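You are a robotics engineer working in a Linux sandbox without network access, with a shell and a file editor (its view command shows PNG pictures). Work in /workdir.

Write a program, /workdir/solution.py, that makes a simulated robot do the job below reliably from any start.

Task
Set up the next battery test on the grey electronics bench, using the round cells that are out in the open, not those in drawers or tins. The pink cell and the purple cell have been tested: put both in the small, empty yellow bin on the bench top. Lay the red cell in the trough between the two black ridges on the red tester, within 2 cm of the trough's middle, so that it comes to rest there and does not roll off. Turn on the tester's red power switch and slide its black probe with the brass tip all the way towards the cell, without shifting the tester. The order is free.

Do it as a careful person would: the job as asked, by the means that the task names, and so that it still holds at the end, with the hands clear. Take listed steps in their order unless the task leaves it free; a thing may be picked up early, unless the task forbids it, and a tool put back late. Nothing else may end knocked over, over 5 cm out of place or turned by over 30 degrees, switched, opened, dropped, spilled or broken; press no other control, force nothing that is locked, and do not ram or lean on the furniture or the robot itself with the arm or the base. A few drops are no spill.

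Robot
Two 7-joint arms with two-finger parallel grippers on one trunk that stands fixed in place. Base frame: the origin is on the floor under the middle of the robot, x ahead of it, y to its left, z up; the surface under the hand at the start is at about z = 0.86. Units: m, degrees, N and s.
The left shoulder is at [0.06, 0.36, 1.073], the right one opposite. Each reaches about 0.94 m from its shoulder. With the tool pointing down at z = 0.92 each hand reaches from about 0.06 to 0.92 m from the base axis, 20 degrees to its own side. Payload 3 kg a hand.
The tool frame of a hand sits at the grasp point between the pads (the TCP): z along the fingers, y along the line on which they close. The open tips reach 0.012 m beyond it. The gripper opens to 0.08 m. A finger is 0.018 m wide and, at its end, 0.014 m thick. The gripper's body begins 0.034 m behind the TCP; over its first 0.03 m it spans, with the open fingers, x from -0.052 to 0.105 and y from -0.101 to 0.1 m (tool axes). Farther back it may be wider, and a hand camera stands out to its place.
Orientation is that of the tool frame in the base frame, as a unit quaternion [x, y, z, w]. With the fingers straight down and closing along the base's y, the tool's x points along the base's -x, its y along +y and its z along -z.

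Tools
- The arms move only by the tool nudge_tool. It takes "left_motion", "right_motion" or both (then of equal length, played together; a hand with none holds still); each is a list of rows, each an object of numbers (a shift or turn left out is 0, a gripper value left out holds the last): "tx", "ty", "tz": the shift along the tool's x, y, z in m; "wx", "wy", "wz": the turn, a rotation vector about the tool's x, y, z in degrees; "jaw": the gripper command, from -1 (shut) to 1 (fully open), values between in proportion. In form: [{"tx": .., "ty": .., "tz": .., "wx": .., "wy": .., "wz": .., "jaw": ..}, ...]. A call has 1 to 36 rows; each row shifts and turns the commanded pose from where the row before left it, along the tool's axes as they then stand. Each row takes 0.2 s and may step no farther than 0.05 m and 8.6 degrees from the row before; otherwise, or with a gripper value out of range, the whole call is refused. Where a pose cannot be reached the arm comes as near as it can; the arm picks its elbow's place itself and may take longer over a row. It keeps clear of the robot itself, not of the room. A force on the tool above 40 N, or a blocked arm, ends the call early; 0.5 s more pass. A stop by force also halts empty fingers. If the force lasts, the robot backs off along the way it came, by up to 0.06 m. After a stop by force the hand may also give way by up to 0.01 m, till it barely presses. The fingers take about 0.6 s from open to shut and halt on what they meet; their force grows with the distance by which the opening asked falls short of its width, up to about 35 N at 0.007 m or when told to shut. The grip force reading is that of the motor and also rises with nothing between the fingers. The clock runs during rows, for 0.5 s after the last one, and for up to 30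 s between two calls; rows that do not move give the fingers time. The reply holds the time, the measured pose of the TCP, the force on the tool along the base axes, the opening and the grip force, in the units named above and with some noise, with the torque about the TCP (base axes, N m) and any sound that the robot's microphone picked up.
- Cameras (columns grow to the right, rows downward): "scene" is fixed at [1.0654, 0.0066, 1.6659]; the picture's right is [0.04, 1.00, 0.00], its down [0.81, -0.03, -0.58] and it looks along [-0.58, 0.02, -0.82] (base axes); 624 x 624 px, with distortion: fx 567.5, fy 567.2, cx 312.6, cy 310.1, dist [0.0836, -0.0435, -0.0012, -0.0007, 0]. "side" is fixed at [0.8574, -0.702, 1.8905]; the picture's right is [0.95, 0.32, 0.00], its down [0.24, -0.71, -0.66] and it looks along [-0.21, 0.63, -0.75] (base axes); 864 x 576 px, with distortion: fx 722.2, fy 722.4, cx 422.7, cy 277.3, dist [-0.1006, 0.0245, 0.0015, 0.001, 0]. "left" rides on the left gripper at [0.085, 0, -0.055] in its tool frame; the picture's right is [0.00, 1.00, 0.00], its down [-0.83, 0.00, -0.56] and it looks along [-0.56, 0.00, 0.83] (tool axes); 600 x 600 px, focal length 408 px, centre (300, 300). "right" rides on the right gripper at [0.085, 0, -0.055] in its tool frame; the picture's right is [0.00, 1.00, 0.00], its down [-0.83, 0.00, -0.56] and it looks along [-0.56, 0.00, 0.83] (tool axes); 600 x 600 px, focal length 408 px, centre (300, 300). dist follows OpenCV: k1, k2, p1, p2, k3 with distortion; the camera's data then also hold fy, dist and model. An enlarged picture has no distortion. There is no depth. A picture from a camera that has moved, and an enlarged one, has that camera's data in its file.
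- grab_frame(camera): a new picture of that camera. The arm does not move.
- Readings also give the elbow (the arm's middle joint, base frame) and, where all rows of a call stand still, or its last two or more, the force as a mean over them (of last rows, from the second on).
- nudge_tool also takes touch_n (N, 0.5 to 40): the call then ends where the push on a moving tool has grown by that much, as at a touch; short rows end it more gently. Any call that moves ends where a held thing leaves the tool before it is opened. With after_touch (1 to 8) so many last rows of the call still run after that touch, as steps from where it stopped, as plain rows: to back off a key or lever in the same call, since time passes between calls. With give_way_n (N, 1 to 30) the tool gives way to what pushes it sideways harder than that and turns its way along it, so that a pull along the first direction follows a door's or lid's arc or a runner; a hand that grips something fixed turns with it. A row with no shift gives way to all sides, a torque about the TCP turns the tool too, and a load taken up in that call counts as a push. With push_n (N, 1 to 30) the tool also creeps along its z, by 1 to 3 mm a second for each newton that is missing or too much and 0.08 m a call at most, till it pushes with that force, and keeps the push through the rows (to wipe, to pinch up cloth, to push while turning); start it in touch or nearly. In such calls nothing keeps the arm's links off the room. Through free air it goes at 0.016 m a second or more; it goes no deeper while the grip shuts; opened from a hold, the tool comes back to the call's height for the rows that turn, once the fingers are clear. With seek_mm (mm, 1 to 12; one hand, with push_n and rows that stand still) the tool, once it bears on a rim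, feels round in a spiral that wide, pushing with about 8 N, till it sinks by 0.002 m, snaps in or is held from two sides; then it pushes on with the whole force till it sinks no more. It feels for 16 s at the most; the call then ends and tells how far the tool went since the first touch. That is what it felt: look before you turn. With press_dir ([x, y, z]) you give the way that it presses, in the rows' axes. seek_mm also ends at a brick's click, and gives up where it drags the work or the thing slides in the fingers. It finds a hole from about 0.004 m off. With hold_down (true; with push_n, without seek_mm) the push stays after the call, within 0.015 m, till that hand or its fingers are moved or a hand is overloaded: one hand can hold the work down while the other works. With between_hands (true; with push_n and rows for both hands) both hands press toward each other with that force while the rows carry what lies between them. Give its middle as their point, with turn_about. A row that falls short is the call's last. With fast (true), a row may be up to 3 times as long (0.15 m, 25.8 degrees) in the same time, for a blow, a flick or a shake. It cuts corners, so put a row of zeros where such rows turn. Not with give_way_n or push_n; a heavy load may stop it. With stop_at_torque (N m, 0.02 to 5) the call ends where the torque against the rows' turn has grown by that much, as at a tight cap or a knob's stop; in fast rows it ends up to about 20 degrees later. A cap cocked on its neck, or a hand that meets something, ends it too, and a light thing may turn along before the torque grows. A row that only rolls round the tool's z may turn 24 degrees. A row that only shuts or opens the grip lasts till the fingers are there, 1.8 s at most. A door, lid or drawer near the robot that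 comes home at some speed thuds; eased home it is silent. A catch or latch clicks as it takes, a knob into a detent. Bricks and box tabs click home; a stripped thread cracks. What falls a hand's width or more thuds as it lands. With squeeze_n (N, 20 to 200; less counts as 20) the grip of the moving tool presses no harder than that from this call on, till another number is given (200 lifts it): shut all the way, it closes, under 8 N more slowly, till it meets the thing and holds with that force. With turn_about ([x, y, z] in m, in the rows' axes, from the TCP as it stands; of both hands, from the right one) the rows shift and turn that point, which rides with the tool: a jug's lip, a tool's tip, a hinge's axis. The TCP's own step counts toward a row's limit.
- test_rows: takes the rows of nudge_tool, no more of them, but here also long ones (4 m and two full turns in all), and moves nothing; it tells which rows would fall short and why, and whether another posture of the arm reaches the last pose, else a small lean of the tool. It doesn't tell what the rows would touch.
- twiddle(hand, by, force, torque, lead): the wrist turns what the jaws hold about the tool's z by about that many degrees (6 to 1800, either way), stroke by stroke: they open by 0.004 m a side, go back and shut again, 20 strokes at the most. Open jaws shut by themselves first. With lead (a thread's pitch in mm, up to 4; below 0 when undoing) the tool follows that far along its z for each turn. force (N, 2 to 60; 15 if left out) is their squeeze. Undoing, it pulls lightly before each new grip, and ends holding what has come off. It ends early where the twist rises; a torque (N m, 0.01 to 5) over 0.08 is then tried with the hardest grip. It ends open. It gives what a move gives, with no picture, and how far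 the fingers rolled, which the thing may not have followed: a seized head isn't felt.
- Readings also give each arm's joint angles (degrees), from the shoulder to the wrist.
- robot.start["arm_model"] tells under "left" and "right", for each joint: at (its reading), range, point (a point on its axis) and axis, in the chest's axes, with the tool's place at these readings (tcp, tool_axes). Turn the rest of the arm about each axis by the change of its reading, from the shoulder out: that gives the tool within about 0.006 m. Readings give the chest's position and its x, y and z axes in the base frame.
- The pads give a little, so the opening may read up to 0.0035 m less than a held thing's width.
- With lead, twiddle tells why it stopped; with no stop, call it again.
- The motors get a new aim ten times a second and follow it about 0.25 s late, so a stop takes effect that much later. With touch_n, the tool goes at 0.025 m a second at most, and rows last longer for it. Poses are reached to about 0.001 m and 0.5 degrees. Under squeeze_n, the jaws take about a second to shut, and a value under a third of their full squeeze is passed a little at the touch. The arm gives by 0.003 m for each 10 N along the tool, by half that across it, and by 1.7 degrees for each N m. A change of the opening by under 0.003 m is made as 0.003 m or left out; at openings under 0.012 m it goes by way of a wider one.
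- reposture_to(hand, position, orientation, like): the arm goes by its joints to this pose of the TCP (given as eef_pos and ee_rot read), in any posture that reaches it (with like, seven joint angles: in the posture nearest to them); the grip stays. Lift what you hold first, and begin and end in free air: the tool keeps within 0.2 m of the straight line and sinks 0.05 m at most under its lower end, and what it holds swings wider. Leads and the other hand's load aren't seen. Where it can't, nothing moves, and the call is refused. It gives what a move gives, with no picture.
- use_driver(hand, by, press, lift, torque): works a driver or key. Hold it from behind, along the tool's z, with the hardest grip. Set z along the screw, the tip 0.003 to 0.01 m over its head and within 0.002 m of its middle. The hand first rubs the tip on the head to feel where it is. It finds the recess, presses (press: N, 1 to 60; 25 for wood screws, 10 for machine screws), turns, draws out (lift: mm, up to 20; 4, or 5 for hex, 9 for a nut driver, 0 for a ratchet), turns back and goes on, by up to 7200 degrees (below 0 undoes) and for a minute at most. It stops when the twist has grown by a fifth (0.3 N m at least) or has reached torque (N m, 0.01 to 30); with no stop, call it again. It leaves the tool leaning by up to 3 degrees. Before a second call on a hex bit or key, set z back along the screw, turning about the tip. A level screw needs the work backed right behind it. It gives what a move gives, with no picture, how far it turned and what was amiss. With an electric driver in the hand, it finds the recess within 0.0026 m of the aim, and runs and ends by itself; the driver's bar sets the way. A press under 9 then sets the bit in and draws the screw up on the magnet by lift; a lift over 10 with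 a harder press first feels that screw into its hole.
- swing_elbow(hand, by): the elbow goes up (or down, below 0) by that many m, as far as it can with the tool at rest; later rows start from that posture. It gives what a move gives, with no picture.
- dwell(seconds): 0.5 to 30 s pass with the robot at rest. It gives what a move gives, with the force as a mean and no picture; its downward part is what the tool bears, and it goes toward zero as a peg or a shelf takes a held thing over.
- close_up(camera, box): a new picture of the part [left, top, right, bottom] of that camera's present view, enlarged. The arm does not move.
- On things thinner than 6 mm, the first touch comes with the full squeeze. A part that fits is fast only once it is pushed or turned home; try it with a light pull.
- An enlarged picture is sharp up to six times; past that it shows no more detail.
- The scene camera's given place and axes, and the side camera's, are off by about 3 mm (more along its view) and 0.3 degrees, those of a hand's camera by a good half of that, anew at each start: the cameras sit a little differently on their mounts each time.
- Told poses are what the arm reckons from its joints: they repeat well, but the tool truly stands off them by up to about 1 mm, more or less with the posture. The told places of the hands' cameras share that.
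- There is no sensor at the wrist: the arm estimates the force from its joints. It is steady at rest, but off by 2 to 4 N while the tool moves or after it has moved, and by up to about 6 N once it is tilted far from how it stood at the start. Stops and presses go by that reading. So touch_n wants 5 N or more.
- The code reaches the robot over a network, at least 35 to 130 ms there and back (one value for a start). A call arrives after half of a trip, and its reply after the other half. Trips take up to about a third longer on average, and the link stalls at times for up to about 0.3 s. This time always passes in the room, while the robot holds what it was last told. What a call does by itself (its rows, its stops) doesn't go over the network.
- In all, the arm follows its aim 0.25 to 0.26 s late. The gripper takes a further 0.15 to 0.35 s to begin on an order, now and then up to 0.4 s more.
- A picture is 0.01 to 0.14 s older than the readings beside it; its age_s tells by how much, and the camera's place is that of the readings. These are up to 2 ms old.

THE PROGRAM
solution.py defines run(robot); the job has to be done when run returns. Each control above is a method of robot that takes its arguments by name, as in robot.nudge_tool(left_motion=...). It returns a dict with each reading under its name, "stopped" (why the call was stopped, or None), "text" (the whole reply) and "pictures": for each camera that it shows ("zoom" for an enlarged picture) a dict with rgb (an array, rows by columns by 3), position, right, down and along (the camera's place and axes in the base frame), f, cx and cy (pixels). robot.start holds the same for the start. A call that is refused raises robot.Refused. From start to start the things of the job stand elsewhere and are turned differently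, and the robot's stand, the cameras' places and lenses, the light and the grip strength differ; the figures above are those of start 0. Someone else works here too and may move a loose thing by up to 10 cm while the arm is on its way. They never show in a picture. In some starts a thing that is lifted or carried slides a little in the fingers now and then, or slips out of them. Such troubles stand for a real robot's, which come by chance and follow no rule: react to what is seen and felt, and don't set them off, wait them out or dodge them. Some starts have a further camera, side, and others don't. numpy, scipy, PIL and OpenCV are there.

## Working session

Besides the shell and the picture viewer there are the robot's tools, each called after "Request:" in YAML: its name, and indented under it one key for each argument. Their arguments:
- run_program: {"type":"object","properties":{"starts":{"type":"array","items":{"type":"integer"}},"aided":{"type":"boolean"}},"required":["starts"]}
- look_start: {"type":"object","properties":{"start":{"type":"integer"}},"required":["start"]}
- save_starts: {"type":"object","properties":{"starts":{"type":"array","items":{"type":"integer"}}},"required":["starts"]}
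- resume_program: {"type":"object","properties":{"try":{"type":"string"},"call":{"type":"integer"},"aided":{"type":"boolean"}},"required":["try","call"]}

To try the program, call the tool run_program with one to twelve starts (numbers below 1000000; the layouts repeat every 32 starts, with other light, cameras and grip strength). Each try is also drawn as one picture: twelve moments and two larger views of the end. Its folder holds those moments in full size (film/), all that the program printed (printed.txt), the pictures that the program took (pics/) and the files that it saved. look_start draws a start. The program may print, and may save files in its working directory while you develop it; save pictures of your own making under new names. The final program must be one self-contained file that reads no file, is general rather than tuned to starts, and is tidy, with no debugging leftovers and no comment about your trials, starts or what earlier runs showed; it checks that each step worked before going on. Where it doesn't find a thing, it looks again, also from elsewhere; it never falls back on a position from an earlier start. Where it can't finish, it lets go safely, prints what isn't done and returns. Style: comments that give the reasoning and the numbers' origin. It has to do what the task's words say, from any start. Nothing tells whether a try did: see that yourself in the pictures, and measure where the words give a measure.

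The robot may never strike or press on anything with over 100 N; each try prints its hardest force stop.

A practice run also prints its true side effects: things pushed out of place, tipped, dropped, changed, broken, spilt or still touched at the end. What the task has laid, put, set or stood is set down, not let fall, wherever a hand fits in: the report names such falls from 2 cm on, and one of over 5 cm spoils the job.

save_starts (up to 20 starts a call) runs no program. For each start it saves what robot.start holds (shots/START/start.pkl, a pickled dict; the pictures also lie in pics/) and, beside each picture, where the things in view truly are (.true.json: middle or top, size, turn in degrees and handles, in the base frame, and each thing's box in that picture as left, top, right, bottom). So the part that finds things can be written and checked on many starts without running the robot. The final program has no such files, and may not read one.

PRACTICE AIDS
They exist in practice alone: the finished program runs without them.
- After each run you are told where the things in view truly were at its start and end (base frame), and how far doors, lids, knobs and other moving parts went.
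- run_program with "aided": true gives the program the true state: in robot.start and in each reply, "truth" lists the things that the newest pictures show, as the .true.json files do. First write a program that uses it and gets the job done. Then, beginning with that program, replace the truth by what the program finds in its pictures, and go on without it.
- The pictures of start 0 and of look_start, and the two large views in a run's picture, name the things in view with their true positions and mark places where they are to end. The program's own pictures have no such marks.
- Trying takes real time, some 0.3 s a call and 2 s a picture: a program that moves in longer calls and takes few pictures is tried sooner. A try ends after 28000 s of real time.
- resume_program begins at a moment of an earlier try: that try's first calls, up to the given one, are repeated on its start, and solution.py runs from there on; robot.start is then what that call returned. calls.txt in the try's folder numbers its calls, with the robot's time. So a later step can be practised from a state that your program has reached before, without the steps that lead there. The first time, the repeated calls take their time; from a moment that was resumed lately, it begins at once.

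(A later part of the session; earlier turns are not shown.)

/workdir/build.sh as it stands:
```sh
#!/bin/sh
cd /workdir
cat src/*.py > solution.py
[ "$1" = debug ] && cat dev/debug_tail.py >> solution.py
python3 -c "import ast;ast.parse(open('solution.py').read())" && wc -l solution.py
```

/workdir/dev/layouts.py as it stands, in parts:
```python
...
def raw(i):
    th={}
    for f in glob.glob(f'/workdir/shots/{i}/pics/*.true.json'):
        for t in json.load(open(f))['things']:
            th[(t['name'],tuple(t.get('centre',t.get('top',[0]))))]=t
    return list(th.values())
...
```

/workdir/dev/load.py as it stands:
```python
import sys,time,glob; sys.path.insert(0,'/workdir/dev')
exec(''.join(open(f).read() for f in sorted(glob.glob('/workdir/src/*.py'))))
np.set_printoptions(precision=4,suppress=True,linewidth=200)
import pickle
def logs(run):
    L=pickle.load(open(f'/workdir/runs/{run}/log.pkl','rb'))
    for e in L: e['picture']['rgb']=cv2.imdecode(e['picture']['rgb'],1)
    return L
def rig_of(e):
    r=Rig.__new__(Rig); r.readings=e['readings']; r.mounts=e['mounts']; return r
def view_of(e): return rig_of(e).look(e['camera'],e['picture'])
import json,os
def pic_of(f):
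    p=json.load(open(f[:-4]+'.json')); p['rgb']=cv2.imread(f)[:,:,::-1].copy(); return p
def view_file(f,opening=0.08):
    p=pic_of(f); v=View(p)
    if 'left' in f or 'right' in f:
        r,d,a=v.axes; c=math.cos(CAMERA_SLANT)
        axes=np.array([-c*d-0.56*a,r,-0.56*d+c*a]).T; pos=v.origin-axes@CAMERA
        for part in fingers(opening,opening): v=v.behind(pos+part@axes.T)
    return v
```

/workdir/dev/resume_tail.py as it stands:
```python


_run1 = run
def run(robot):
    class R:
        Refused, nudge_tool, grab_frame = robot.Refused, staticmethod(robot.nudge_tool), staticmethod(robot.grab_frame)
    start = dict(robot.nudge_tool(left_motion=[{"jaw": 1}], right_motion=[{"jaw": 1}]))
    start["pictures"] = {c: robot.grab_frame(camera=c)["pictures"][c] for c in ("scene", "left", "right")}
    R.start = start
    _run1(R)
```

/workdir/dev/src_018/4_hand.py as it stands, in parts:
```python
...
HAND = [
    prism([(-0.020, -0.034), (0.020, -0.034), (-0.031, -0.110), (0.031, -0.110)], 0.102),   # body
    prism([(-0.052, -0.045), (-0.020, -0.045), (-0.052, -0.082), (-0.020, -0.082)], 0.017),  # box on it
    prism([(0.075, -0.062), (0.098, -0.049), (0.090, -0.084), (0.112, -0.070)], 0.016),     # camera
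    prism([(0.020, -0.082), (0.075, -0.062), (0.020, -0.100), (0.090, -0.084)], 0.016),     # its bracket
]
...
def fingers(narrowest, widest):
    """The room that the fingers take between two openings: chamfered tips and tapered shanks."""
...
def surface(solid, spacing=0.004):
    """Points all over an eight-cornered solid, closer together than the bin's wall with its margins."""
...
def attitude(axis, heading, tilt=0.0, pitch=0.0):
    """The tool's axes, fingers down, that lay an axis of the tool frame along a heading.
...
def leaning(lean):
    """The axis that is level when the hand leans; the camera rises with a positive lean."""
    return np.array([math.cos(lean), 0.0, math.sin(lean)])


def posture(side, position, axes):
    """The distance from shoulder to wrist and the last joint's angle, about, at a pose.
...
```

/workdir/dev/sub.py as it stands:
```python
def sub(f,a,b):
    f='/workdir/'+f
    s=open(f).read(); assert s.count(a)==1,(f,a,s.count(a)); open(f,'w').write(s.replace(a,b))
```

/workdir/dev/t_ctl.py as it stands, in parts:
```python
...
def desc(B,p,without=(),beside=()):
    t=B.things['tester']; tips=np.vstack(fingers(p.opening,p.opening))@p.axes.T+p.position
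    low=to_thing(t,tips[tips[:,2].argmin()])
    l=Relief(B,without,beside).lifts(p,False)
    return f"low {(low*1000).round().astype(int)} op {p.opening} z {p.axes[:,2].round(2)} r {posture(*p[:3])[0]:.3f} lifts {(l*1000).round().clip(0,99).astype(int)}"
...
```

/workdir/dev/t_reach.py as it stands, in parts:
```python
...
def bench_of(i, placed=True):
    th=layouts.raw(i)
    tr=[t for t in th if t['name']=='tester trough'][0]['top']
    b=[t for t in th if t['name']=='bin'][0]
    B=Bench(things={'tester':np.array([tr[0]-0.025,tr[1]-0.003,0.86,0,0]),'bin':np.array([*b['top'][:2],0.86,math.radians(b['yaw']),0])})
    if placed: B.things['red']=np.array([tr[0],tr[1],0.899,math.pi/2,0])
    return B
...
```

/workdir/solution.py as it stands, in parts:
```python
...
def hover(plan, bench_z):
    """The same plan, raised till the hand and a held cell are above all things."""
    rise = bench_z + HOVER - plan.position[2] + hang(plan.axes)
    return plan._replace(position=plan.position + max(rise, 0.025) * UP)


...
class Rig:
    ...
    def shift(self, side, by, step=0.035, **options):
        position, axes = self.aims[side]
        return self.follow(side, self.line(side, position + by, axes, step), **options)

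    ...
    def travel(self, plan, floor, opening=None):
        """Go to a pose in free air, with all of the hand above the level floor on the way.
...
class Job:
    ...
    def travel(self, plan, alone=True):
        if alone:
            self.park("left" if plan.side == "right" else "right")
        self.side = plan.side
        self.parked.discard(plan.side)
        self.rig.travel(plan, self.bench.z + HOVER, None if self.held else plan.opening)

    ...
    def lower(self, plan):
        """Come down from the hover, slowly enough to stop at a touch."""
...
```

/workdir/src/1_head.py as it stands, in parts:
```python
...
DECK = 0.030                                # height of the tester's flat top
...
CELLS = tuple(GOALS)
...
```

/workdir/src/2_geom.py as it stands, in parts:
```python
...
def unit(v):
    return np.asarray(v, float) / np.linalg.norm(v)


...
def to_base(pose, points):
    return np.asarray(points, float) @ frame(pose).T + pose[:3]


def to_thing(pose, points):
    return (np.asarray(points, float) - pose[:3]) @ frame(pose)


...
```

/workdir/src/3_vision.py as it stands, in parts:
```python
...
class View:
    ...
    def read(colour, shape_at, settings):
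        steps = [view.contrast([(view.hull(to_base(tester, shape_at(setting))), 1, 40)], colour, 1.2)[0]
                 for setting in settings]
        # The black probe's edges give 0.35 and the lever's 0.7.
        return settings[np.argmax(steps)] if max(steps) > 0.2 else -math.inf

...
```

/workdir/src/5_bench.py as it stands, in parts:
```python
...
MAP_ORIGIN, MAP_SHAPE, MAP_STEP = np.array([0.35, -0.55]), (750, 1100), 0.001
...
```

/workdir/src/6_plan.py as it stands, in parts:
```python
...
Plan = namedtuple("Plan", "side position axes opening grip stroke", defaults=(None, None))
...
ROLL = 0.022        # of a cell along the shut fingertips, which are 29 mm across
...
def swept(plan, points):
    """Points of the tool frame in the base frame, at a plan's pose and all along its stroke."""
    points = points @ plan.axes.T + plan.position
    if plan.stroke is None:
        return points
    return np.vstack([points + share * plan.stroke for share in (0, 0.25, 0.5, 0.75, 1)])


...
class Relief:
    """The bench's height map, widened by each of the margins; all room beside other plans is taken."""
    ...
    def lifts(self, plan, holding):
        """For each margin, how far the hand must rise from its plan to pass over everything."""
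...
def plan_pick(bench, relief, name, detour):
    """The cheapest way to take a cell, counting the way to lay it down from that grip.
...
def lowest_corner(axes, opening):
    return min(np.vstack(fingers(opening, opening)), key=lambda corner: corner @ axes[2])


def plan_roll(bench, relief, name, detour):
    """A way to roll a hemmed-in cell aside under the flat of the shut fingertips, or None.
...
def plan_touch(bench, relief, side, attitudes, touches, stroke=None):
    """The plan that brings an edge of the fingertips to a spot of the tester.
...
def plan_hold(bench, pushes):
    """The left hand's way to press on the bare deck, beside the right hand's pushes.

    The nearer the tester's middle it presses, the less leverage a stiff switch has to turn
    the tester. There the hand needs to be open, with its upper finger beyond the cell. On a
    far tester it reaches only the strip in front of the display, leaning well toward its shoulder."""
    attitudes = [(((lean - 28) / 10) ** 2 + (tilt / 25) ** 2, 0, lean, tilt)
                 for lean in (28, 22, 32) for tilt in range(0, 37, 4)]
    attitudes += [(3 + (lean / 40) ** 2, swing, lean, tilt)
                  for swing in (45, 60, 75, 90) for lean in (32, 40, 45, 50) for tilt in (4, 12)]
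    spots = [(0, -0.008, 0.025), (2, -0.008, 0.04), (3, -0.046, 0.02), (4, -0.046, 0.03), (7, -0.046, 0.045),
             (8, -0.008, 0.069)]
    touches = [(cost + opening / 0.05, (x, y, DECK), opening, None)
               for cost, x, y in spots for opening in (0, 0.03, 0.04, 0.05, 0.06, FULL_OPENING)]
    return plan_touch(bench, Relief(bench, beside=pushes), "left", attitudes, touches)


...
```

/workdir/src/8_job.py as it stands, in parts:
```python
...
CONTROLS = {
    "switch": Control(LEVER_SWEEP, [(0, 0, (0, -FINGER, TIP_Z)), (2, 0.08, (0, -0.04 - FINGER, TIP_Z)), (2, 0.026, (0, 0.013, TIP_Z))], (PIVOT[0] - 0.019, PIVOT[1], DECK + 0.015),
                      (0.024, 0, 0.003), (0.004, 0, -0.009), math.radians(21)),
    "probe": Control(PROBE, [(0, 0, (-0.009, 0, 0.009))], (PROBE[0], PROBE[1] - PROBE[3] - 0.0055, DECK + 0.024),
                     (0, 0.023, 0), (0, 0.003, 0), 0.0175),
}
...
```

```bash
cd /workdir && cat > /tmp/t.py <<'E'
exec(open('/workdir/dev/t_ctl.py').read().split("if __name__")[0])
B=bench_of(26); t=B.things['tester']
full=lambda pl: swept(pl,np.vstack([surface(p,0.006) for p in HAND+fingers(pl.opening,pl.opening)]))
c=CONTROLS['switch']; stroke=c.stroke+np.divide(c.press,2)
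for rl in (20,26,32):
    sw=plan_touch(B,Relief(B,[c.part]),'right',[((tilt/25)**2,0,rl,tilt) for tilt in range(0,37,4)],[(0,c.spot,0,c.edges[0][2])],stroke)
    print('right',rl,desc(B,sw,[c.part]))
    R=Relief(B,beside=[sw]); T=cKDTree(full(sw))
    for y in (0.02,0.03):
        rows=[]
        for swing,lean,tilt,op in itertools.product((30,45,60,75,90),(32,40,45,50,55),(4,12,20,28),(0,0.04,0.08)):
            axes=attitude(leaning(math.radians(-lean)),math.radians(90+swing),-math.radians(tilt))
            p=Plan('left',to_base(t,(-0.046,y,DECK))-axes@lowest_corner(axes,op),axes,op)
            r=posture(*p[:3])[0]
            if r>0.712: continue
            l=R.lifts(p,False)
            if l[2]<0.002: rows.append((round(1000*T.query(full(p))[0].min()),round(r,3),swing,lean,tilt,op,(l<0.002).sum()))
        print('  y',y,[tuple(map(float,r)) for r in sorted(rows,reverse=True)[:5]])
E
python3 /tmp/t.py
```

```text
Traceback (most recent call last):
  File "/tmp/t.py", line 1, in <module>
    exec(open('/workdir/dev/t_ctl.py').read().split("if __name__")[0])
    ~~~~^^^^^^^^^^^^^^^^^^^^^^^^^^^^^^^^^^^^^^^^^^^^^^^^^^^^^^^^^^^^^^
  File "<string>", line 1
    exec(open('/workdir/dev/t_reach.py').read().split("
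                                                      ^
SyntaxError: unterminated string literal (detected at line 1)
```

Request:
resume_program:
  try: "018_start26"
  call: 69

```text
start 26: the program ran to its end; ended at 219 s after 39 calls; force stops 0; side effects: none; picture: runs/020_start26/film.png
truly, at the start (base frame, m): lithium cell middle [0.804, -0.005, 0.869], turned -176.0 degrees; bin top [0.674, -0.203, 0.864], turned 86.0 degrees; lithium cell middle [0.66, 0.05, 0.869], turned -180.0 degrees; lithium cell middle [0.675, -0.068, 0.869], turned -90.0 degrees; tester trough top [0.935, -0.127, 0.89], turned -90.0 degrees; cell tester power switch middle [0.873, -0.185, 0.903], turned to -0.0 degrees (shut 0.0, open 50.0); cell tester probe middle [0.935, -0.191, 0.908], slid to 0.0 (shut 0.0, open 0.02); breadboard middle [0.632, -0.335, 0.864], turned -83.0 degrees; memory chip middle [0.614, -0.433, 0.864], turned -102.0 degrees; parts bin middle [0.674, -0.203, 0.89], turned 86.0 degrees; screwdriver middle [0.732, -0.389, 0.871], turned -103.0 degrees; memory chip middle [0.614, -0.517, 0.864], turned -80.0 degrees; servo middle [0.703, -0.524, 0.874], turned -86.0 degrees; panel jack middle [0.71, 0.2, 0.87], turned -90.0 degrees; lithium cell middle [0.62, 0.3, 0.869], turned -180.0 degrees; potentiometer middle [0.613, -0.579, 0.871], turned -78.0 degrees
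truly, at the end (base frame, m): lithium cell middle [0.702, -0.206, 0.873], turned -95.0 degrees; bin top [0.674, -0.203, 0.864], turned 85.0 degrees; lithium cell middle [0.646, -0.201, 0.873], turned 85.0 degrees; lithium cell middle [0.937, -0.12, 0.899], turned -90.0 degrees; tester trough top [0.935, -0.127, 0.89], turned -90.0 degrees; cell tester power switch middle [0.883, -0.185, 0.903], turned to 50.0 degrees (shut 0.0, open 50.0); cell tester probe middle [0.935, -0.172, 0.908], slid to 0.019 (shut 0.0, open 0.02); memory chip middle [0.614, -0.517, 0.864], turned -80.0 degrees; potentiometer middle [0.613, -0.579, 0.871], turned -78.0 degrees; capacitor middle [0.612, -0.64, 0.875], turned -80.0 degrees; memory chip middle [0.614, -0.433, 0.864], turned -102.0 degrees; lithium cell middle [0.62, 0.38, 0.869], turned -180.0 degrees; servo middle [0.703, -0.524, 0.874], turned -86.0 degrees; breadboard middle [0.632, -0.335, 0.864], turned -83.0 degrees; fan jack middle [0.71, 0.5, 0.87], turned -90.0 degrees; lithium cell middle [0.62, 0.3, 0.869], turned -180.0 degrees
truly, parts that move: cell tester power switch turns from 0 (shut) to 50 (open) degrees: -0 at the start, -0 to 50 on the way, 50 at the end; cell tester probe slides from 0 (shut) to 20 (open) mm: 0 at the start, 0 to 19.1 on the way, 19 at the end; pack charger start button slides from 0 (shut) to 3 (open) mm: -0 at the start, -0 to -0 on the way, -0 at the end; bench power supply power switch turns from 0 (shut) to 50 (open) degrees: -0 at the start, -0 to -0 on the way, -0 at the end; pack charger power switch turns from 0 (shut) to 50 (open) degrees: -0 at the start, -0 to -0 on the way, -0 at the end; pack charger current dial turns from 0 (shut) to 180 (open) degrees: 0 at the start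, 0 to 0 on the way, 0 at the end
                                                                                                                                                                                                                                                                                                                                                                                                                                                                                                                                                                                                                                                                                                                                                                                                                                                                                                                                                                                                                                                                                                                                                                                                                                                                                                                                                                                                                                                                                                                                                                                                                                                                                                                                                                                                                                                                                                                                                                                                                                                                                                                                                                                                                                                                                                                                                                                                                                                              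                                                                                                                    calls 35 real 288
```

```bash
cd /workdir && cut -c1-220 runs/020_start26/printed.txt | tail -45; sed -i 's/\.split("if __name__")\[0\]/.rsplit("if __name__",1)[0]/' /tmp/t.py dev/t_ctl.py; python3 /tmp/t.py
```

```text
     red [ 0.9367 -0.1322  0.899 ] 91 q0.86 s1.00 
     CONTROLS -23 deg 0.25 mm
  #8 t159 r 13r  at [ 0.8428 -0.1889  0.9636] e [-1.3  0.4  1.1] 0.4d F[-0.6, -0.2, 0.4] op 0.0 j7 -77.0 
  #9 t164 l 22r  at [ 0.8609 -0.0314  0.9712] e [-0.6 -0.4 -0.6] 0.3d F[1.1, 1.5, 2.2] op 0.08 j7 44.4 
  #10 picture right look/work_controls/attempt/work real 203s
     confirm tester q0.76 s0.91 d [0.4 1. ] 
  LOWER left [ 0.8609 -0.0314  0.9105] z [ 0.64  0.05 -0.76] x [-0.77  0.05 -0.64] op 0.080 None posture [ 0.706 37.176]
  #11 t168 l 14r {'touch_n': 8} at [ 0.8609 -0.0314  0.9105] e [ 0.3  0.2 -0. ] 0.2d F[-0.8, 0.3, 2.1] op 0.08 j7 46.9 
  #12 t170 l 8r {'push_n': 30, 'hold_down': True} at [ 0.8609 -0.0314  0.9105] e [-1.1  0.5 -4.4] 2.9d F[3.8, 11.2, 27.8] op 0.0787 j7 50.0 
  #13 picture right look/work_controls/attempt/work real 212s
     confirm tester q0.77 s0.86 d [0.7 1.3] 
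  #14 t173 r 2r  at [ 0.8428 -0.1889  0.9636] e [-1.  -0.4 -0. ] 0.4d F[-0.2, -0.8, -0.9] op 0.0 j7 -77.2 
  LOWER right [ 0.8428 -0.1889  0.9141] z [ 0.13  0.34 -0.93] x [ 0.05 -0.94 -0.34] op 0.000 None posture [  0.676 -84.587]
  #15 t176 r 11r {'touch_n': 8} at [ 0.8428 -0.1889  0.9141] e [-1.3 -1.   0.2] 0.4d F[-0.9, 0.2, 0.2] op 0.0 j7 -78.0 
  #16 t179 r 14r  at [ 0.8668 -0.189   0.9171] e [-2.7 -0.   2.4] 0.5d F[-8.7, -0.7, 3.2] op 0.0 j7 -79.2 
  #17 t181 r 6r  at [ 0.8708 -0.189   0.9081] e [-1.6  0.1 10. ] 0.3d F[-9.7, -2.2, 13.4] op 0.0 j7 -79.6 
  #18 t182 r 2r  at [ 0.8628 -0.189   0.9167] e [-1.  -0.2  0.8] 0.4d F[0.0, -0.3, -1.6] op 0.0 j7 -79.0 
  #19 t183 r 4r  at [ 0.8628 -0.189   0.9636] e [-0.7 -0.2  1.4] 0.4d F[0.1, -0.7, -0.3] op 0.0 j7 -78.5 
  #20 t185 r 4r  at [ 0.9316 -0.2151  0.9628] e [-0.7  0.   0.9] 0.5d F[-0.5, 1.0, -0.1] op 0.0 j7 -81.0 
  LOWER right [ 0.9316 -0.2151  0.9213] z [ 0.46  0.24 -0.86] x [ 0.11 -0.97 -0.21] op 0.000 None posture [  0.706 -89.092]
  #21 t187 r 10r {'touch_n': 8} at [ 0.9316 -0.2151  0.9213] e [-1.4  0.   0.6] 0.4d F[-1.2, -1.3, 0.0] op 0.0 j7 -81.2 
  #22 t191 r 13r  at [ 0.9316 -0.1921  0.9213] e [-1.2 -0.8  0.2] 0.5d F[-0.5, -4.4, -1.1] op 0.0 j7 -79.9 
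  #23 t192 r 3r  at [ 0.9316 -0.1891  0.9213] e [-0.7 -3.3  0.1] 0.5d F[-0.1, -7.8, -1.4] op 0.0 j7 -79.7 
  #24 t193 r 2r  at [ 0.9316 -0.1961  0.9213] e [-1.5  0.8  0.7] 0.4d F[-0.3, -0.2, -0.9] op 0.0 j7 -80.0 
  #25 t194 r 4r  at [ 0.9316 -0.1961  0.9628] e [-0.8  0.9  0.4] 0.5d F[0.8, -0.5, -0.2] op 0.0 j7 -80.0 
  #26 t196 l 6r  at [ 0.8609 -0.0314  0.9705] e [ -6.7  -2.5 -25.3] 0.3d F[0.8, 1.8, 2.5] op 0.08 j7 46.7 
  #27 t197 l 3r  at [ 0.8542 -0.0339  0.9712] e [ 0.1  0.6 -0.2] 0.0d F[0.0, 0.6, 1.7] op 0.08 j7 45.3 
  #28 t202 l 22r  at [0.4  0.52 1.12] e [ 1.3  1.5 -2.1] 0.3d F[1.2, 0.4, 2.8] op 0.08 j7 -13.9 
  #29 t203 l 2r  at [0.4  0.52 1.12] e [ 0.5  0.5 -0.1] 0.2d F[0.8, 0.0, 1.0] op 0.08 j7 -13.7 
  #30 t207 r 12r  at [ 0.8484 -0.1135  1.0068] e [-0.4  0.1  0.6] 0.2d F[0.0, -0.3, 0.8] op 0.08 j7 -116.7 
  #31 picture right look/look_down/inspect_tester/work_controls real 272s
     tester [ 0.9094 -0.1304  0.86  ] 0 q0.88 s1.00 
     red [ 0.9368 -0.1197  0.899 ] 91 q0.84 s1.00 
     CONTROLS 25 deg 19.00 mm
  #32 t211 r 8r  at [ 0.7136 -0.1421  1.1668] e [0.1 0.9 2.1] 0.2d F[0.3, 0.0, -0.8] op 0.08 j7 -122.6 
  #33 t212 r 2r  at [ 0.7136 -0.1421  1.1668] e [ 0.  -0.2 -0.2] 0.2d F[0.5, 0.0, -0.5] op 0.08 j7 -122.4 
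  #34 picture right look/look_down/survey/attempt real 279s
     bin [ 0.6731 -0.2031  0.86  ] 85 q0.83 s0.92 
     tester [ 0.9097 -0.1308  0.86  ] 0 q0.85 s1.00 
     pink [ 0.7014 -0.2064  0.873 ] 85 q0.85 s1.00 
     purple [ 0.6444 -0.2029  0.873 ] 85 q0.83 s1.00 
     red [ 0.9359 -0.1194  0.899 ] 90 q0.85 s1.00 
  #35 t219 r 23r  at [ 0.4  -0.52  1.12] e [-0.6 -0.3  0.7] 0.3d F[0.5, -0.5, -1.2] op 0.08 j7 -34.1 
The test is set up.
                                                                                                                                                                                                                            
right 20 low [-79 -61  39] op 0 z [ 0.13  0.34 -0.93] r 0.676 lifts [0 0 0]
  y 0.02 []
  y 0.03 []
right 26 low [-79 -60  40] op 0 z [ 0.13  0.44 -0.89] r 0.675 lifts [0 0 0]
  y 0.02 []
  y 0.03 []
right 32 low [-80 -60  40] op 0 z [ 0.06  0.53 -0.85] r 0.686 lifts [0 0 0]
  y 0.02 []
  y 0.03 []
```

View /workdir/runs/020_start26/film.png

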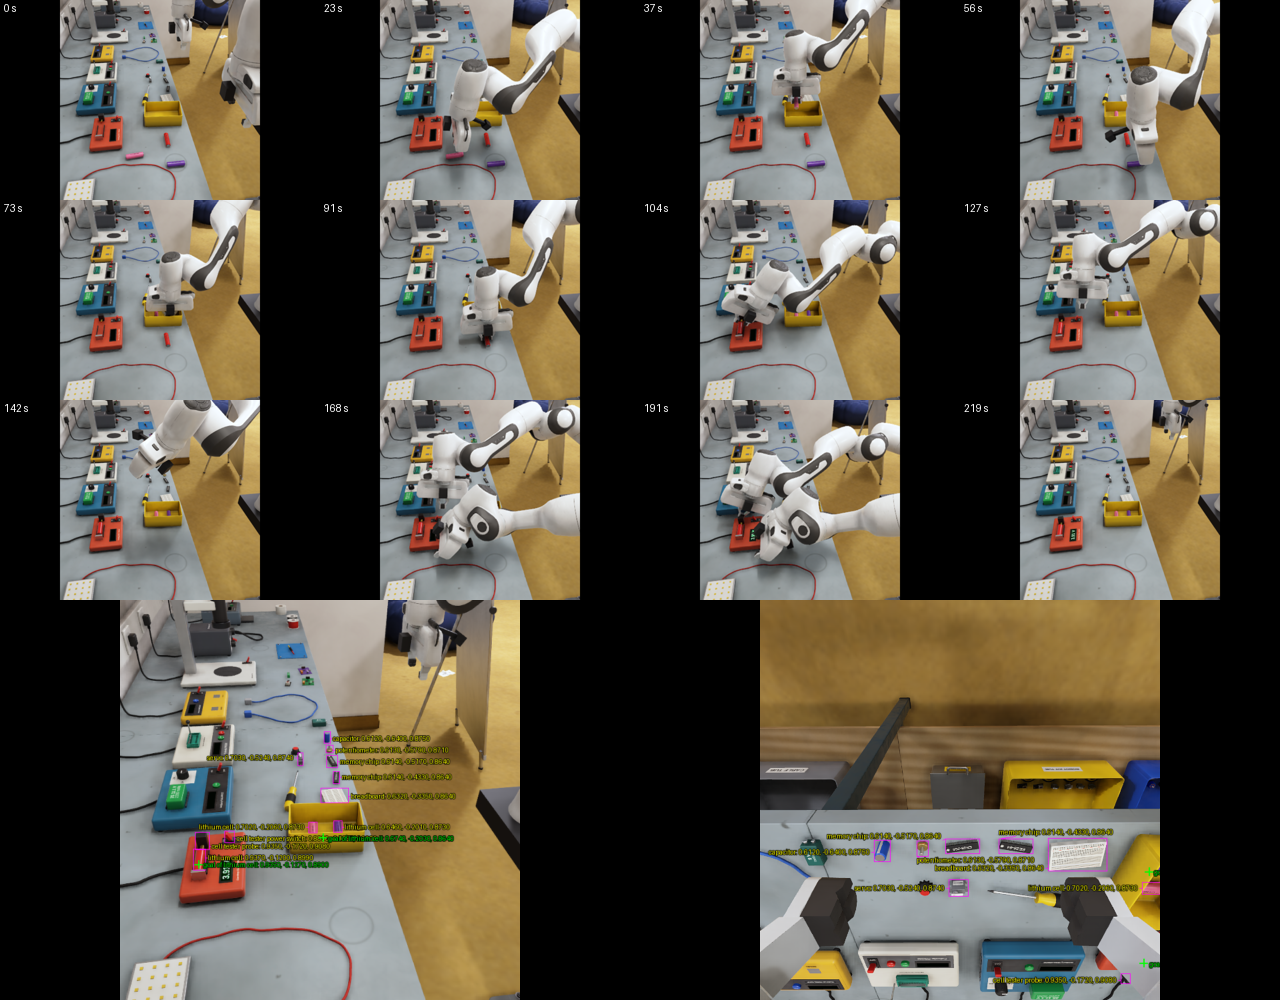

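```bash
cd /workdir && grep -h -A1 "11r {'touch_n\|10r {'touch_n" runs/01[0-6]*/printed.txt | grep -E " r 1[34]r " | grep -oE "F\[[^]]*\]" | tr -d 'F[],' | awk '$1<-2.5{printf "%s ", -$1}' | tr ' ' '\n' | sort -n | tr '\n' ' '; echo
cat > /tmp/t.py <<'E'
exec(open('/workdir/dev/t_ctl.py').read().rsplit("if __name__",1)[0])
B=bench_of(26); t=B.things['tester']
full=lambda pl: swept(pl,np.vstack([surface(p,0.006) for p in HAND+fingers(pl.opening,pl.opening)]))
c=CONTROLS['switch']; stroke=c.stroke+np.divide(c.press,2)
R=Relief(B)
for rl in (20,26,32):
    sw=plan_touch(B,Relief(B,[c.part]),'right',[((tilt/25)**2,0,rl,tilt) for tilt in range(0,37,4)],[(0,c.spot,0,c.edges[0][2])],stroke)
    print('right',rl,desc(B,sw,[c.part]))
    T=cKDTree(np.vstack([full(sw),full(hover(sw,0.86))]))
    for y in (0.02,0.03,0.037,0.045):
        rows=[]
        for swing,lean,tilt,op in itertools.product((30,45,60,75,90),(32,40,45,50,55),(4,12,20),(0,0.04,0.08)):
            axes=attitude(leaning(math.radians(-lean)),math.radians(90+swing),-math.radians(tilt))
            p=Plan('left',to_base(t,(-0.046,y,DECK))-axes@lowest_corner(axes,op),axes,op)
            r=posture(*p[:3])[0]
            if r>0.712: continue
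            l=R.lifts(p,False)
            if l[2]<0.002: rows.append((round(1000*T.query(np.vstack([full(p),full(hover(p,0.86))]))[0].min()),round(r,3),swing,lean,tilt,op,(l<0.002).sum()))
        print('  y',y,[tuple(map(float,r)) for r in sorted(rows,reverse=True)[:3]])
E
python3 /tmp/t.py
cat > dev/cap_tail.py <<'E'

def _push(self, name, plan):
    if name != "switch": return
    self.travel(hover(plan, self.bench.z), alone=False)
    self.lower(plan)
    self.rig.shift("right", np.array([0.022, 0, 0.001]), 0.002)
    for i in range(14):
        self.rig.shift("right", np.array([0.0015, 0, 0]), 0.002)
        print("      left", self.rig.readings["left_ft_force"], self.rig.readings["left_eef_pos"])
    self.rig.shift("right", np.array([-0.02, 0, 0]), 0.005)
    MOST_TRIES = globals()["MOST_TRIES"] = 0
Job.push = _push
E
./build.sh debug; cat dev/resume_tail.py dev/cap_tail.py >> solution.py
```

```text
2.8 3.2 3.8 4.1 4.7 6.1 6.7 6.8 7.2 7.4 7.5 7.8 8 8.9 10.4 10.6 15.4 
right 20 low [-79 -61  39] op 0 z [ 0.13  0.34 -0.93] r 0.676 lifts [0 0 0]
  y 0.02 []
  y 0.03 []
  y 0.037 [(9.0, 0.711, 90.0, 40.0, 4.0, 0.08, 3.0)]
  y 0.045 [(25.0, 0.71, 75.0, 40.0, 4.0, 0.08, 3.0), (17.0, 0.707, 90.0, 40.0, 4.0, 0.08, 3.0), (14.0, 0.712, 75.0, 45.0, 20.0, 0.08, 3.0)]
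right 26 low [-79 -60  40] op 0 z [ 0.13  0.44 -0.89] r 0.675 lifts [0 0 0]
  y 0.02 []
  y 0.03 []
  y 0.037 [(17.0, 0.711, 90.0, 40.0, 4.0, 0.08, 3.0)]
  y 0.045 [(33.0, 0.71, 75.0, 40.0, 4.0, 0.08, 3.0), (24.0, 0.707, 90.0, 40.0, 4.0, 0.08, 3.0), (21.0, 0.712, 75.0, 45.0, 20.0, 0.08, 3.0)]
right 32 low [-80 -60  40] op 0 z [ 0.06  0.53 -0.85] r 0.686 lifts [0 0 0]
  y 0.02 []
  y 0.03 []
  y 0.037 [(24.0, 0.711, 90.0, 40.0, 4.0, 0.08, 3.0)]
  y 0.045 [(42.0, 0.71, 75.0, 40.0, 4.0, 0.08, 3.0), (32.0, 0.707, 90.0, 40.0, 4.0, 0.08, 3.0), (29.0, 0.712, 75.0, 45.0, 20.0, 0.08, 3.0)]
1533 solution.py
```

Request:
resume_program:
  try: "018_start26"
  call: 69

```text
start 26: the program ran to its end; ended at 221 s after 47 calls; force stops 0; side effects: none; picture: runs/021_start26/film.png
truly, at the start (base frame, m): lithium cell middle [0.804, -0.005, 0.869], turned -176.0 degrees; bin top [0.674, -0.203, 0.864], turned 86.0 degrees; lithium cell middle [0.66, 0.05, 0.869], turned -180.0 degrees; lithium cell middle [0.675, -0.068, 0.869], turned -90.0 degrees; tester trough top [0.935, -0.127, 0.89], turned -90.0 degrees; cell tester power switch middle [0.873, -0.185, 0.903], turned to -0.0 degrees (shut 0.0, open 50.0); cell tester probe middle [0.935, -0.191, 0.908], slid to 0.0 (shut 0.0, open 0.02); breadboard middle [0.632, -0.335, 0.864], turned -83.0 degrees; memory chip middle [0.614, -0.433, 0.864], turned -102.0 degrees; parts bin middle [0.674, -0.203, 0.89], turned 86.0 degrees; screwdriver middle [0.732, -0.389, 0.871], turned -103.0 degrees; memory chip middle [0.614, -0.517, 0.864], turned -80.0 degrees; servo middle [0.703, -0.524, 0.874], turned -86.0 degrees; panel jack middle [0.71, 0.2, 0.87], turned -90.0 degrees; lithium cell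 middle [0.62, 0.3, 0.869], turned -180.0 degrees; potentiometer middle [0.613, -0.579, 0.871], turned -78.0 degrees
truly, at the end (base frame, m): lithium cell middle [0.702, -0.206, 0.873], turned -95.0 degrees; bin top [0.674, -0.203, 0.864], turned 85.0 degrees; lithium cell middle [0.646, -0.201, 0.873], turned 85.0 degrees; lithium cell middle [0.941, -0.126, 0.899], turned -82.0 degrees; tester trough top [0.938, -0.12, 0.89], turned -83.0 degrees; cell tester power switch middle [0.893, -0.184, 0.903], turned to 50.0 degrees (shut 0.0, open 50.0); cell tester probe middle [0.946, -0.184, 0.908], slid to 0.0 (shut 0.0, open 0.02); memory chip middle [0.614, -0.517, 0.864], turned -80.0 degrees; potentiometer middle [0.613, -0.579, 0.871], turned -78.0 degrees; capacitor middle [0.612, -0.64, 0.875], turned -80.0 degrees; memory chip middle [0.614, -0.433, 0.864], turned -102.0 degrees; lithium cell middle [0.62, 0.38, 0.869], turned -180.0 degrees; servo middle [0.703, -0.524, 0.874], turned -86.0 degrees; breadboard middle [0.632, -0.335, 0.864], turned -83.0 degrees; fan jack middle [0.71, 0.5, 0.87], turned -90.0 degrees; lithium cell middle [0.62, 0.3, 0.869], turned -180.0 degrees
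truly, parts that move: cell tester power switch turns from 0 (shut) to 50 (open) degrees: -0 at the start, -0 to 50 on the way, 50 at the end; cell tester probe slides from 0 (shut) to 20 (open) mm: 0 at the start, 0 to 0 on the way, 0 at the end; pack charger start button slides from 0 (shut) to 3 (open) mm: -0 at the start, -0 to -0 on the way, -0 at the end; pack charger power switch turns from 0 (shut) to 50 (open) degrees: -0 at the start, -0 to -0 on the way, -0 at the end; pack charger current dial turns from 0 (shut) to 180 (open) degrees: 0 at the start, 0 to 0 on the way, 0 at the end
                                                                                                                                                                                                                                                                                                                                                                                                                                                                                                                                                                                                                                                                                                                                                                                                                                                                                                                                                                                                                                                                                                                                                                                                                                                                                                                                                                                                                                                                                                                                                                                                                                                                                                                                                                                                                                                                     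                                                                                                                                                                                                                                                                                                                                                                                                                                                                                                                                                                                                                                                                                                             calls 43 real 113
```

```bash
cd /workdir && cut -c1-170 runs/021_start26/printed.txt | sed -n '/LOWER right/,/picture/p' | head -36; grep -h "F\[" runs/0[01]*/printed.txt | grep -E " r 1[34]r  at" | grep -E "F\[-(1[0-9]|[5-9])\." | cut -c1-140 | head -40
```

```text
  LOWER right [ 0.8426 -0.189   0.9141] z [ 0.13  0.34 -0.93] x [ 0.05 -0.94 -0.34] op 0.000 None posture [  0.676 -84.604]
  #16 t176 r 11r {'touch_n': 8} at [ 0.8426 -0.189   0.9141] e [ 0.2 -0.2  0.2] 0.1d F[-0.8, 0.5, -0.3] op 0.0 j7 -77.5 
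  #17 t179 r 13r  at [ 0.8646 -0.189   0.9151] e [-2.  -0.9  2.7] 0.2d F[-10.6, -1.6, 6.2] op 0.0 j7 -78.7 
  #18 t180 r 2r  at [ 0.8661 -0.189   0.9151] e [-2.1 -0.9  2.5] 0.1d F[-10.0, -1.3, 5.6] op 0.0 j7 -78.8 
      left [6.5, 7.5, 26.9] [0.8599, -0.0309, 0.9059]
  #19 t182 r 2r  at [ 0.8676 -0.189   0.9151] e [-1.9 -1.   2.6] 0.1d F[-9.5, -0.8, 5.9] op 0.0 j7 -78.9 
      left [6.4, 7.6, 27.0] [0.8599, -0.031, 0.9058]
  #20 t182 r 2r  at [ 0.8691 -0.189   0.9151] e [-1.6 -1.1  2.3] 0.1d F[-8.8, 0.2, 5.5] op 0.0 j7 -79.1 
      left [6.3, 7.5, 27.1] [0.8599, -0.031, 0.9058]
  #21 t184 r 2r  at [ 0.8706 -0.189   0.9151] e [-2.3 -1.   2. ] 0.2d F[-10.4, 0.0, 4.4] op 0.0 j7 -79.2 
      left [6.3, 7.5, 26.8] [0.8598, -0.0309, 0.9058]
  #22 t185 r 2r  at [ 0.8721 -0.189   0.9151] e [-2.9 -0.6  1.8] 0.4d F[-13.9, -0.6, 4.7] op 0.0 j7 -79.3 
      left [6.6, 7.3, 26.7] [0.8598, -0.031, 0.9059]
  #23 t186 r 2r  at [ 0.8736 -0.189   0.9151] e [-3.2 -0.9  1.3] 0.6d F[-17.7, -1.0, 5.8] op 0.0 j7 -79.4 
      left [7.4, 6.8, 26.7] [0.8598, -0.0311, 0.9058]
  #24 t187 r 2r  at [ 0.8751 -0.189   0.9151] e [-3.6 -0.8  1.4] 0.6d F[-18.4, -1.5, 6.0] op 0.0 j7 -79.5 
      left [8.1, 5.9, 26.5] [0.8599, -0.0313, 0.9058]
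  #25 t188 r 2r  at [ 0.8766 -0.189   0.9151] e [-2.6 -0.8  1.9] 0.4d F[-13.9, -1.1, 5.7] op 0.0 j7 -79.8 
      left [8.5, 6.0, 26.4] [0.8604, -0.0314, 0.9058]
  #26 t189 r 2r  at [ 0.8781 -0.189   0.9151] e [-3.5 -0.5  1.4] 0.5d F[-17.4, -1.7, 5.8] op 0.0 j7 -79.9 
      left [7.9, 6.9, 27.5] [0.8604, -0.0314, 0.9058]
  #27 t190 r 2r  at [ 0.8796 -0.189   0.9151] e [-2.2 -0.4  1.9] 0.3d F[-12.7, -1.3, 5.7] op 0.0 j7 -80.1 
      left [10.3, 6.1, 26.5] [0.8609, -0.0316, 0.9057]
  #28 t191 r 2r  at [ 0.8811 -0.189   0.9151] e [-3.1 -0.3  1.4] 0.5d F[-16.9, -1.9, 5.7] op 0.0 j7 -80.2 
      left [10.6, 5.8, 26.2] [0.8609, -0.0316, 0.9058]
  #29 t192 r 2r  at [ 0.8826 -0.189   0.9151] e [-2.1  0.1  1.9] 0.3d F[-13.3, -0.5, 5.6] op 0.0 j7 -80.6 
      left [12.2, 5.0, 26.7] [0.8613, -0.0318, 0.9056]
  #30 t193 r 2r  at [ 0.8841 -0.189   0.9151] e [-2.6  0.1  1.5] 0.5d F[-18.3, -1.1, 5.2] op 0.0 j7 -80.9 
      left [12.6, 4.9, 26.8] [0.8613, -0.0318, 0.9056]
  #31 t194 r 2r  at [ 0.8856 -0.189   0.9151] e [-3.3  0.2  1.3] 0.5d F[-19.6, -2.1, 5.4] op 0.0 j7 -81.1 
      left [13.3, 4.8, 26.6] [0.8613, -0.0319, 0.9056]
  #32 t196 r 6r  at [ 0.8656 -0.189   0.9151] e [-0.1 -1.1 -0.8] 0.1d F[-0.8, -1.1, -0.6] op 0.0 j7 -79.0 
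  #33 t197 r 4r  at [ 0.8656 -0.189   0.9636] e [-0.3 -0.8 -1.2] 0.1d F[-1.4, -0.6, -0.9] op 0.0 j7 -78.4 
  #34 t199 l 6r  at [ 0.8607 -0.0315  0.9705] e [ -6.   -1.9 -24.7] 0.3d F[0.6, 1.2, 0.9] op 0.08 j7 45.8 
  #35 t200 l 3r  at [ 0.8547 -0.0334  0.9711] e [ 0.3 -0.2 -0.3] 0.1d F[0.6, 0.8, 1.9] op 0.08 j7 44.6 
  #36 t205 l 22r  at [0.4  0.52 1.12] e [ 0.   0.8 -2.1] 0.2d F[1.0, 0.9, 0.4] op 0.08 j7 -12.6 
  #72 t133 r 13r  at [ 0.8201 -0.1379  0.9193] e [-1.6  0.9  4.4] 0.2d F[-7.5, -0.4, 5.6] op 0.0 j7 -81.5 
  #66 t142 r 13r  at [ 0.7704 -0.0877  0.9193] e [-1.2  0.9  1.4] 0.4d F[-7.5, -1.5, 3.8] op 0.0 j7 -83.5 
  #66 t132 r 14r  at [ 0.7686 -0.0889  0.9193] e [-1.8  0.1  2.5] 0.3d F[-7.4, -5.2, 3.6] op 0.0 j7 -77.3 
  #67 t141 r 14r  at [ 0.7682 -0.0902  0.9193] e [-3.8  0.5  0.6] 0.3d F[-8.0, -1.9, 3.8] op 0.0 j7 -77.4 
  #65 t145 r 14r  at [ 0.7686 -0.09    0.9193] e [-1.5  0.4  0.7] 0.1d F[-10.6, -0.8, 3.2] op 0.0 j7 -82.0 
  #62 t130 r 14r  at [ 0.7682 -0.0893  0.9193] e [-2.5  0.7  0.8] 0.2d F[-6.1, 0.8, 4.8] op 0.0 j7 -79.7 
  #62 t131 r 14r  at [ 0.7685 -0.0389  0.9193] e [-3.2  0.8  1.8] 0.2d F[-6.8, 0.6, 4.0] op 0.0 j7 -81.0 
  #63 t131 r 14r  at [ 0.7683 -0.0897  0.9193] e [-2.4  0.   2.5] 0.2d F[-7.8, -1.5, 4.4] op 0.0 j7 -79.9 
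  #65 t134 r 14r  at [ 0.7691 -0.0891  0.9193] e [-4.4  1.6 -0.3] 0.6d F[-15.4, -2.1, 4.2] op 0.0 j7 -74.3 
  #91 t181 r 14r  at [ 0.7694 -0.0887  0.9193] e [-1.  -0.7  1.1] 0.5d F[-6.7, -0.8, 1.5] op 0.0 j7 -76.9 
  #84 t174 r 14r  at [ 0.7683 -0.0892  0.9193] e [-2.3  1.2  2.8] 0.2d F[-10.4, -4.4, 5.3] op 0.0 j7 -78.7 
  #110 t221 r 14r  at [ 0.7682 -0.089   0.9193] e [-2.   0.4  1.5] 0.2d F[-7.2, -0.7, 5.9] op 0.0 j7 -83.9 
  #114 t245 r 14r  at [ 0.7673 -0.0903  0.9193] e [-3.1  0.1  1. ] 0.3d F[-7.5, -1.6, 1.9] op 0.0 j7 -87.2 
  #111 t361 r 14r  at [ 0.7679 -0.0885  0.9193] e [-2.6  0.5  2.1] 0.0d F[-8.9, -1.6, 4.7] op 0.0 j7 -76.0 
```

```bash
cd /workdir && grep -h -B2 "push_n" runs/01[2-6]*/printed.txt | grep -E "LOWER|push_n" | sed -E 's/.*(z \[[^]]*\]).*(op [0-9.]+) None.*/\1 \2/; s/.*(e \[[^]]*\]).*(F\[[^]]*\]).*/    \1 \2/' | paste - - | head -20
python3 - <<'E'
exec(open('/workdir/dev/sub.py').read())
sub('src/6_plan.py','''    spots = [(0, -0.008, 0.025), (2, -0.008, 0.04), (3, -0.046, 0.02), (4, -0.046, 0.03), (7, -0.046, 0.045),
             (8, -0.008, 0.069)]''','''    spots = [(0, -0.008, 0.025), (2, -0.008, 0.04), (3, -0.046, 0.02), (5, -0.046, 0.045), (12, -0.046, 0.06)]''')
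E
cat > dev/t_pick.py <<'E'
exec(open('/workdir/dev/t_reach.py').read().rsplit("if __name__",1)[0])
def full_bench(i):
    B=bench_of(i,False); th=layouts.raw(i); y0=B.things['tester'][1]
    cells=[t for t in th if t['name']=='lithium cell' and t['centre'][1]-y0<0.35]
    red=min(cells,key=lambda t:abs(t['yaw']+90)+(t['tilt']>1)*99); cells.remove(red); cells.sort(key=lambda t:t['centre'][0])
    for n,t in zip(('red','purple','pink'),[red]+cells): B.things[n]=np.array([*t['centre'],math.radians(t['yaw']),math.radians(57)*(t['centre'][2]>0.885)])
    # the floor
    B.clutter[:int((B.things['tester'][0]-0.31-MAP_ORIGIN[0])/MAP_STEP)]=0.025
    return B
def show(p):
    if p is None: return None
    g=p.grip and f"grip {p.grip.centre*1000} lean {math.degrees(math.asin(p.grip.axis[2])):.0f} w {p.grip.width}"
    return f"{p.side} {p.position} z {p.axes[:,2].round(2)} x {p.axes[:,0].round(2)} op {p.opening} {g} {p.stroke}"
if __name__=='__main__':
  for i in map(int,sys.argv[1:]):
    B=full_bench(i)
    for n in CELLS:
        R=Relief(B,[n]); p=plan_pick(B,R,n,lambda p:0); print(i,n,show(p),p and R.lifts(p,False)*1000)
        if p is None:
            R=Relief(B,CELLS); p=plan_roll(B,R,n,lambda p:0); print('   roll',show(p),p and R.lifts(p,False)*1000)
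            if p:
                cell=B.things[n]; pts=np.vstack(fingers(0,0)); tips=pts[pts[:,2]>0.0119]
                for sh in (0,1): print(np.unique((to_thing(cell,tips@p.axes.T+p.position+sh*p.stroke)*1000).round(1)[:,1:],axis=0).tolist())
                B.things[n]=cell+np.append(unit(p.stroke*(1,1,0))*ROLL,(0,0))
                R=Relief(B,[n]); p=plan_pick(B,R,n,lambda p:0); print('   then',show(p),p and R.lifts(p,False)*1000)
        del B.things[n]
E
python3 dev/t_pick.py 23 28
```

```text
z [ 0.41 -0.47 -0.78] op 0.030	    e [-1.9 -1.  -3.5] F[5.7, -0.9, 30.4]
z [ 0.36 -0.47 -0.81] op 0.030	    e [-2.  -0.4 -2.9] F[1.6, 1.6, 30.5]
z [ 0.41 -0.47 -0.78] op 0.030	    e [-2.1  0.5 -2.9] F[4.2, 1.9, 29.2]
z [ 0.42 -0.47 -0.78] op 0.030	    e [-1.7  0.  -3.1] F[5.7, 5.0, 28.7]
z [ 0.36 -0.47 -0.81] op 0.030	    e [-1.8  0.  -2.5] F[2.7, -0.2, 30.1]
z [ 0.41 -0.47 -0.78] op 0.030	    e [-1.9 -1.7 -2.9] F[7.5, -0.1, 28.3]
z [ 0.42 -0.47 -0.78] op 0.030	    e [-1.9  1.7 -2.4] F[4.7, 2.8, 29.2]
z [ 0.42 -0.47 -0.78] op 0.030	    e [-1.5 -0.5 -3.3] F[5.8, 3.9, 28.8]
z [ 0.41 -0.47 -0.78] op 0.030	    e [-1.9  0.6 -3.3] F[6.2, 0.1, 29.1]
z [ 0.41 -0.47 -0.78] op 0.030	    e [-1.6 -0.6 -3.6] F[3.2, 2.7, 30.1]
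z [ 0.41 -0.47 -0.78] op 0.030	    e [-1.6  0.2 -3.3] F[2.4, 1.7, 29.8]
z [ 0.42 -0.47 -0.78] op 0.030	    e [-1.7  0.5 -3.2] F[6.2, 2.6, 28.4]
z [ 0.41 -0.47 -0.78] op 0.030	    e [-1.4  0.8 -2.5] F[6.9, 1.2, 29.5]
z [ 0.41 -0.47 -0.78] op 0.030	    e [-1.6 -0.2 -3.6] F[4.0, 2.0, 30.1]
z [ 0.4  -0.53 -0.75] op 0.030	    e [-1.4 -1.1 -2.9] F[1.3, -1.3, 31.6]
z [ 0.41 -0.47 -0.78] op 0.030	    e [-1.1  0.1 -3.4] F[4.4, 2.6, 30.0]
23 pink left [0.6684 0.1348 0.9024] z [ 0.11 -0.83 -0.54] x [-0.01 -0.54  0.84] op 0.036 grip [-8.8394  0.0664  5.5411] lean 0 w 0.018 None [19.2759  0.      0.    ]
23 purple left [0.56  0.2   0.874] z [ 0.  0. -1.] x [-1.  0.  0.] op 0.036 grip [ 0. -0.  5.] lean 0 w 0.018 None [0. 0. 0.]
23 red left [0.5594 0.1093 0.878 ] z [ 0.12 -0.26 -0.96] x [ 0.03  0.97 -0.26] op 0.027 grip [-6.6575 -0.5076 11.0634] lean -15 w 0.018 None [46.3239  0.      0.    ]
28 pink None None
   roll left [0.5698 0.0525 0.891 ] z [-0.09 -0.03 -1.  ] x [-0.33  0.95  0.  ] op 0 None [ 0.0415  0.0143 -0.0022] [0. 0. 0.]
[[-25.4, 11.5], [-10.9, 10.1], [3.5, 8.7]]
[[18.5, 9.3], [32.9, 7.9], [47.4, 6.5]]
   then left [0.6024 0.0574 0.8768] z [-0.12 -0.04 -0.99] x [-0.33  0.95  0.  ] op 0.027 grip [-0.      0.3486  7.8389] lean 0 w 0.018 None [9.6256 0.     0.    ]
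28 purple left [0.5356 0.1199 0.8742] z [ 0.14 -0.02 -0.99] x [-0.98  0.17 -0.14] op 0.027 grip [-15.8071  -0.       7.4911] lean -8 w 0.018 None [9.3975 0.     0.    ]
28 red right [0.555  0.0562 0.8742] z [-0.02  0.14 -0.99] x [ 0.14 -0.98 -0.14] op 0.036 grip [7.9593 0.     4.1509] lean -8 w 0.018 None [0. 0. 0.]
```

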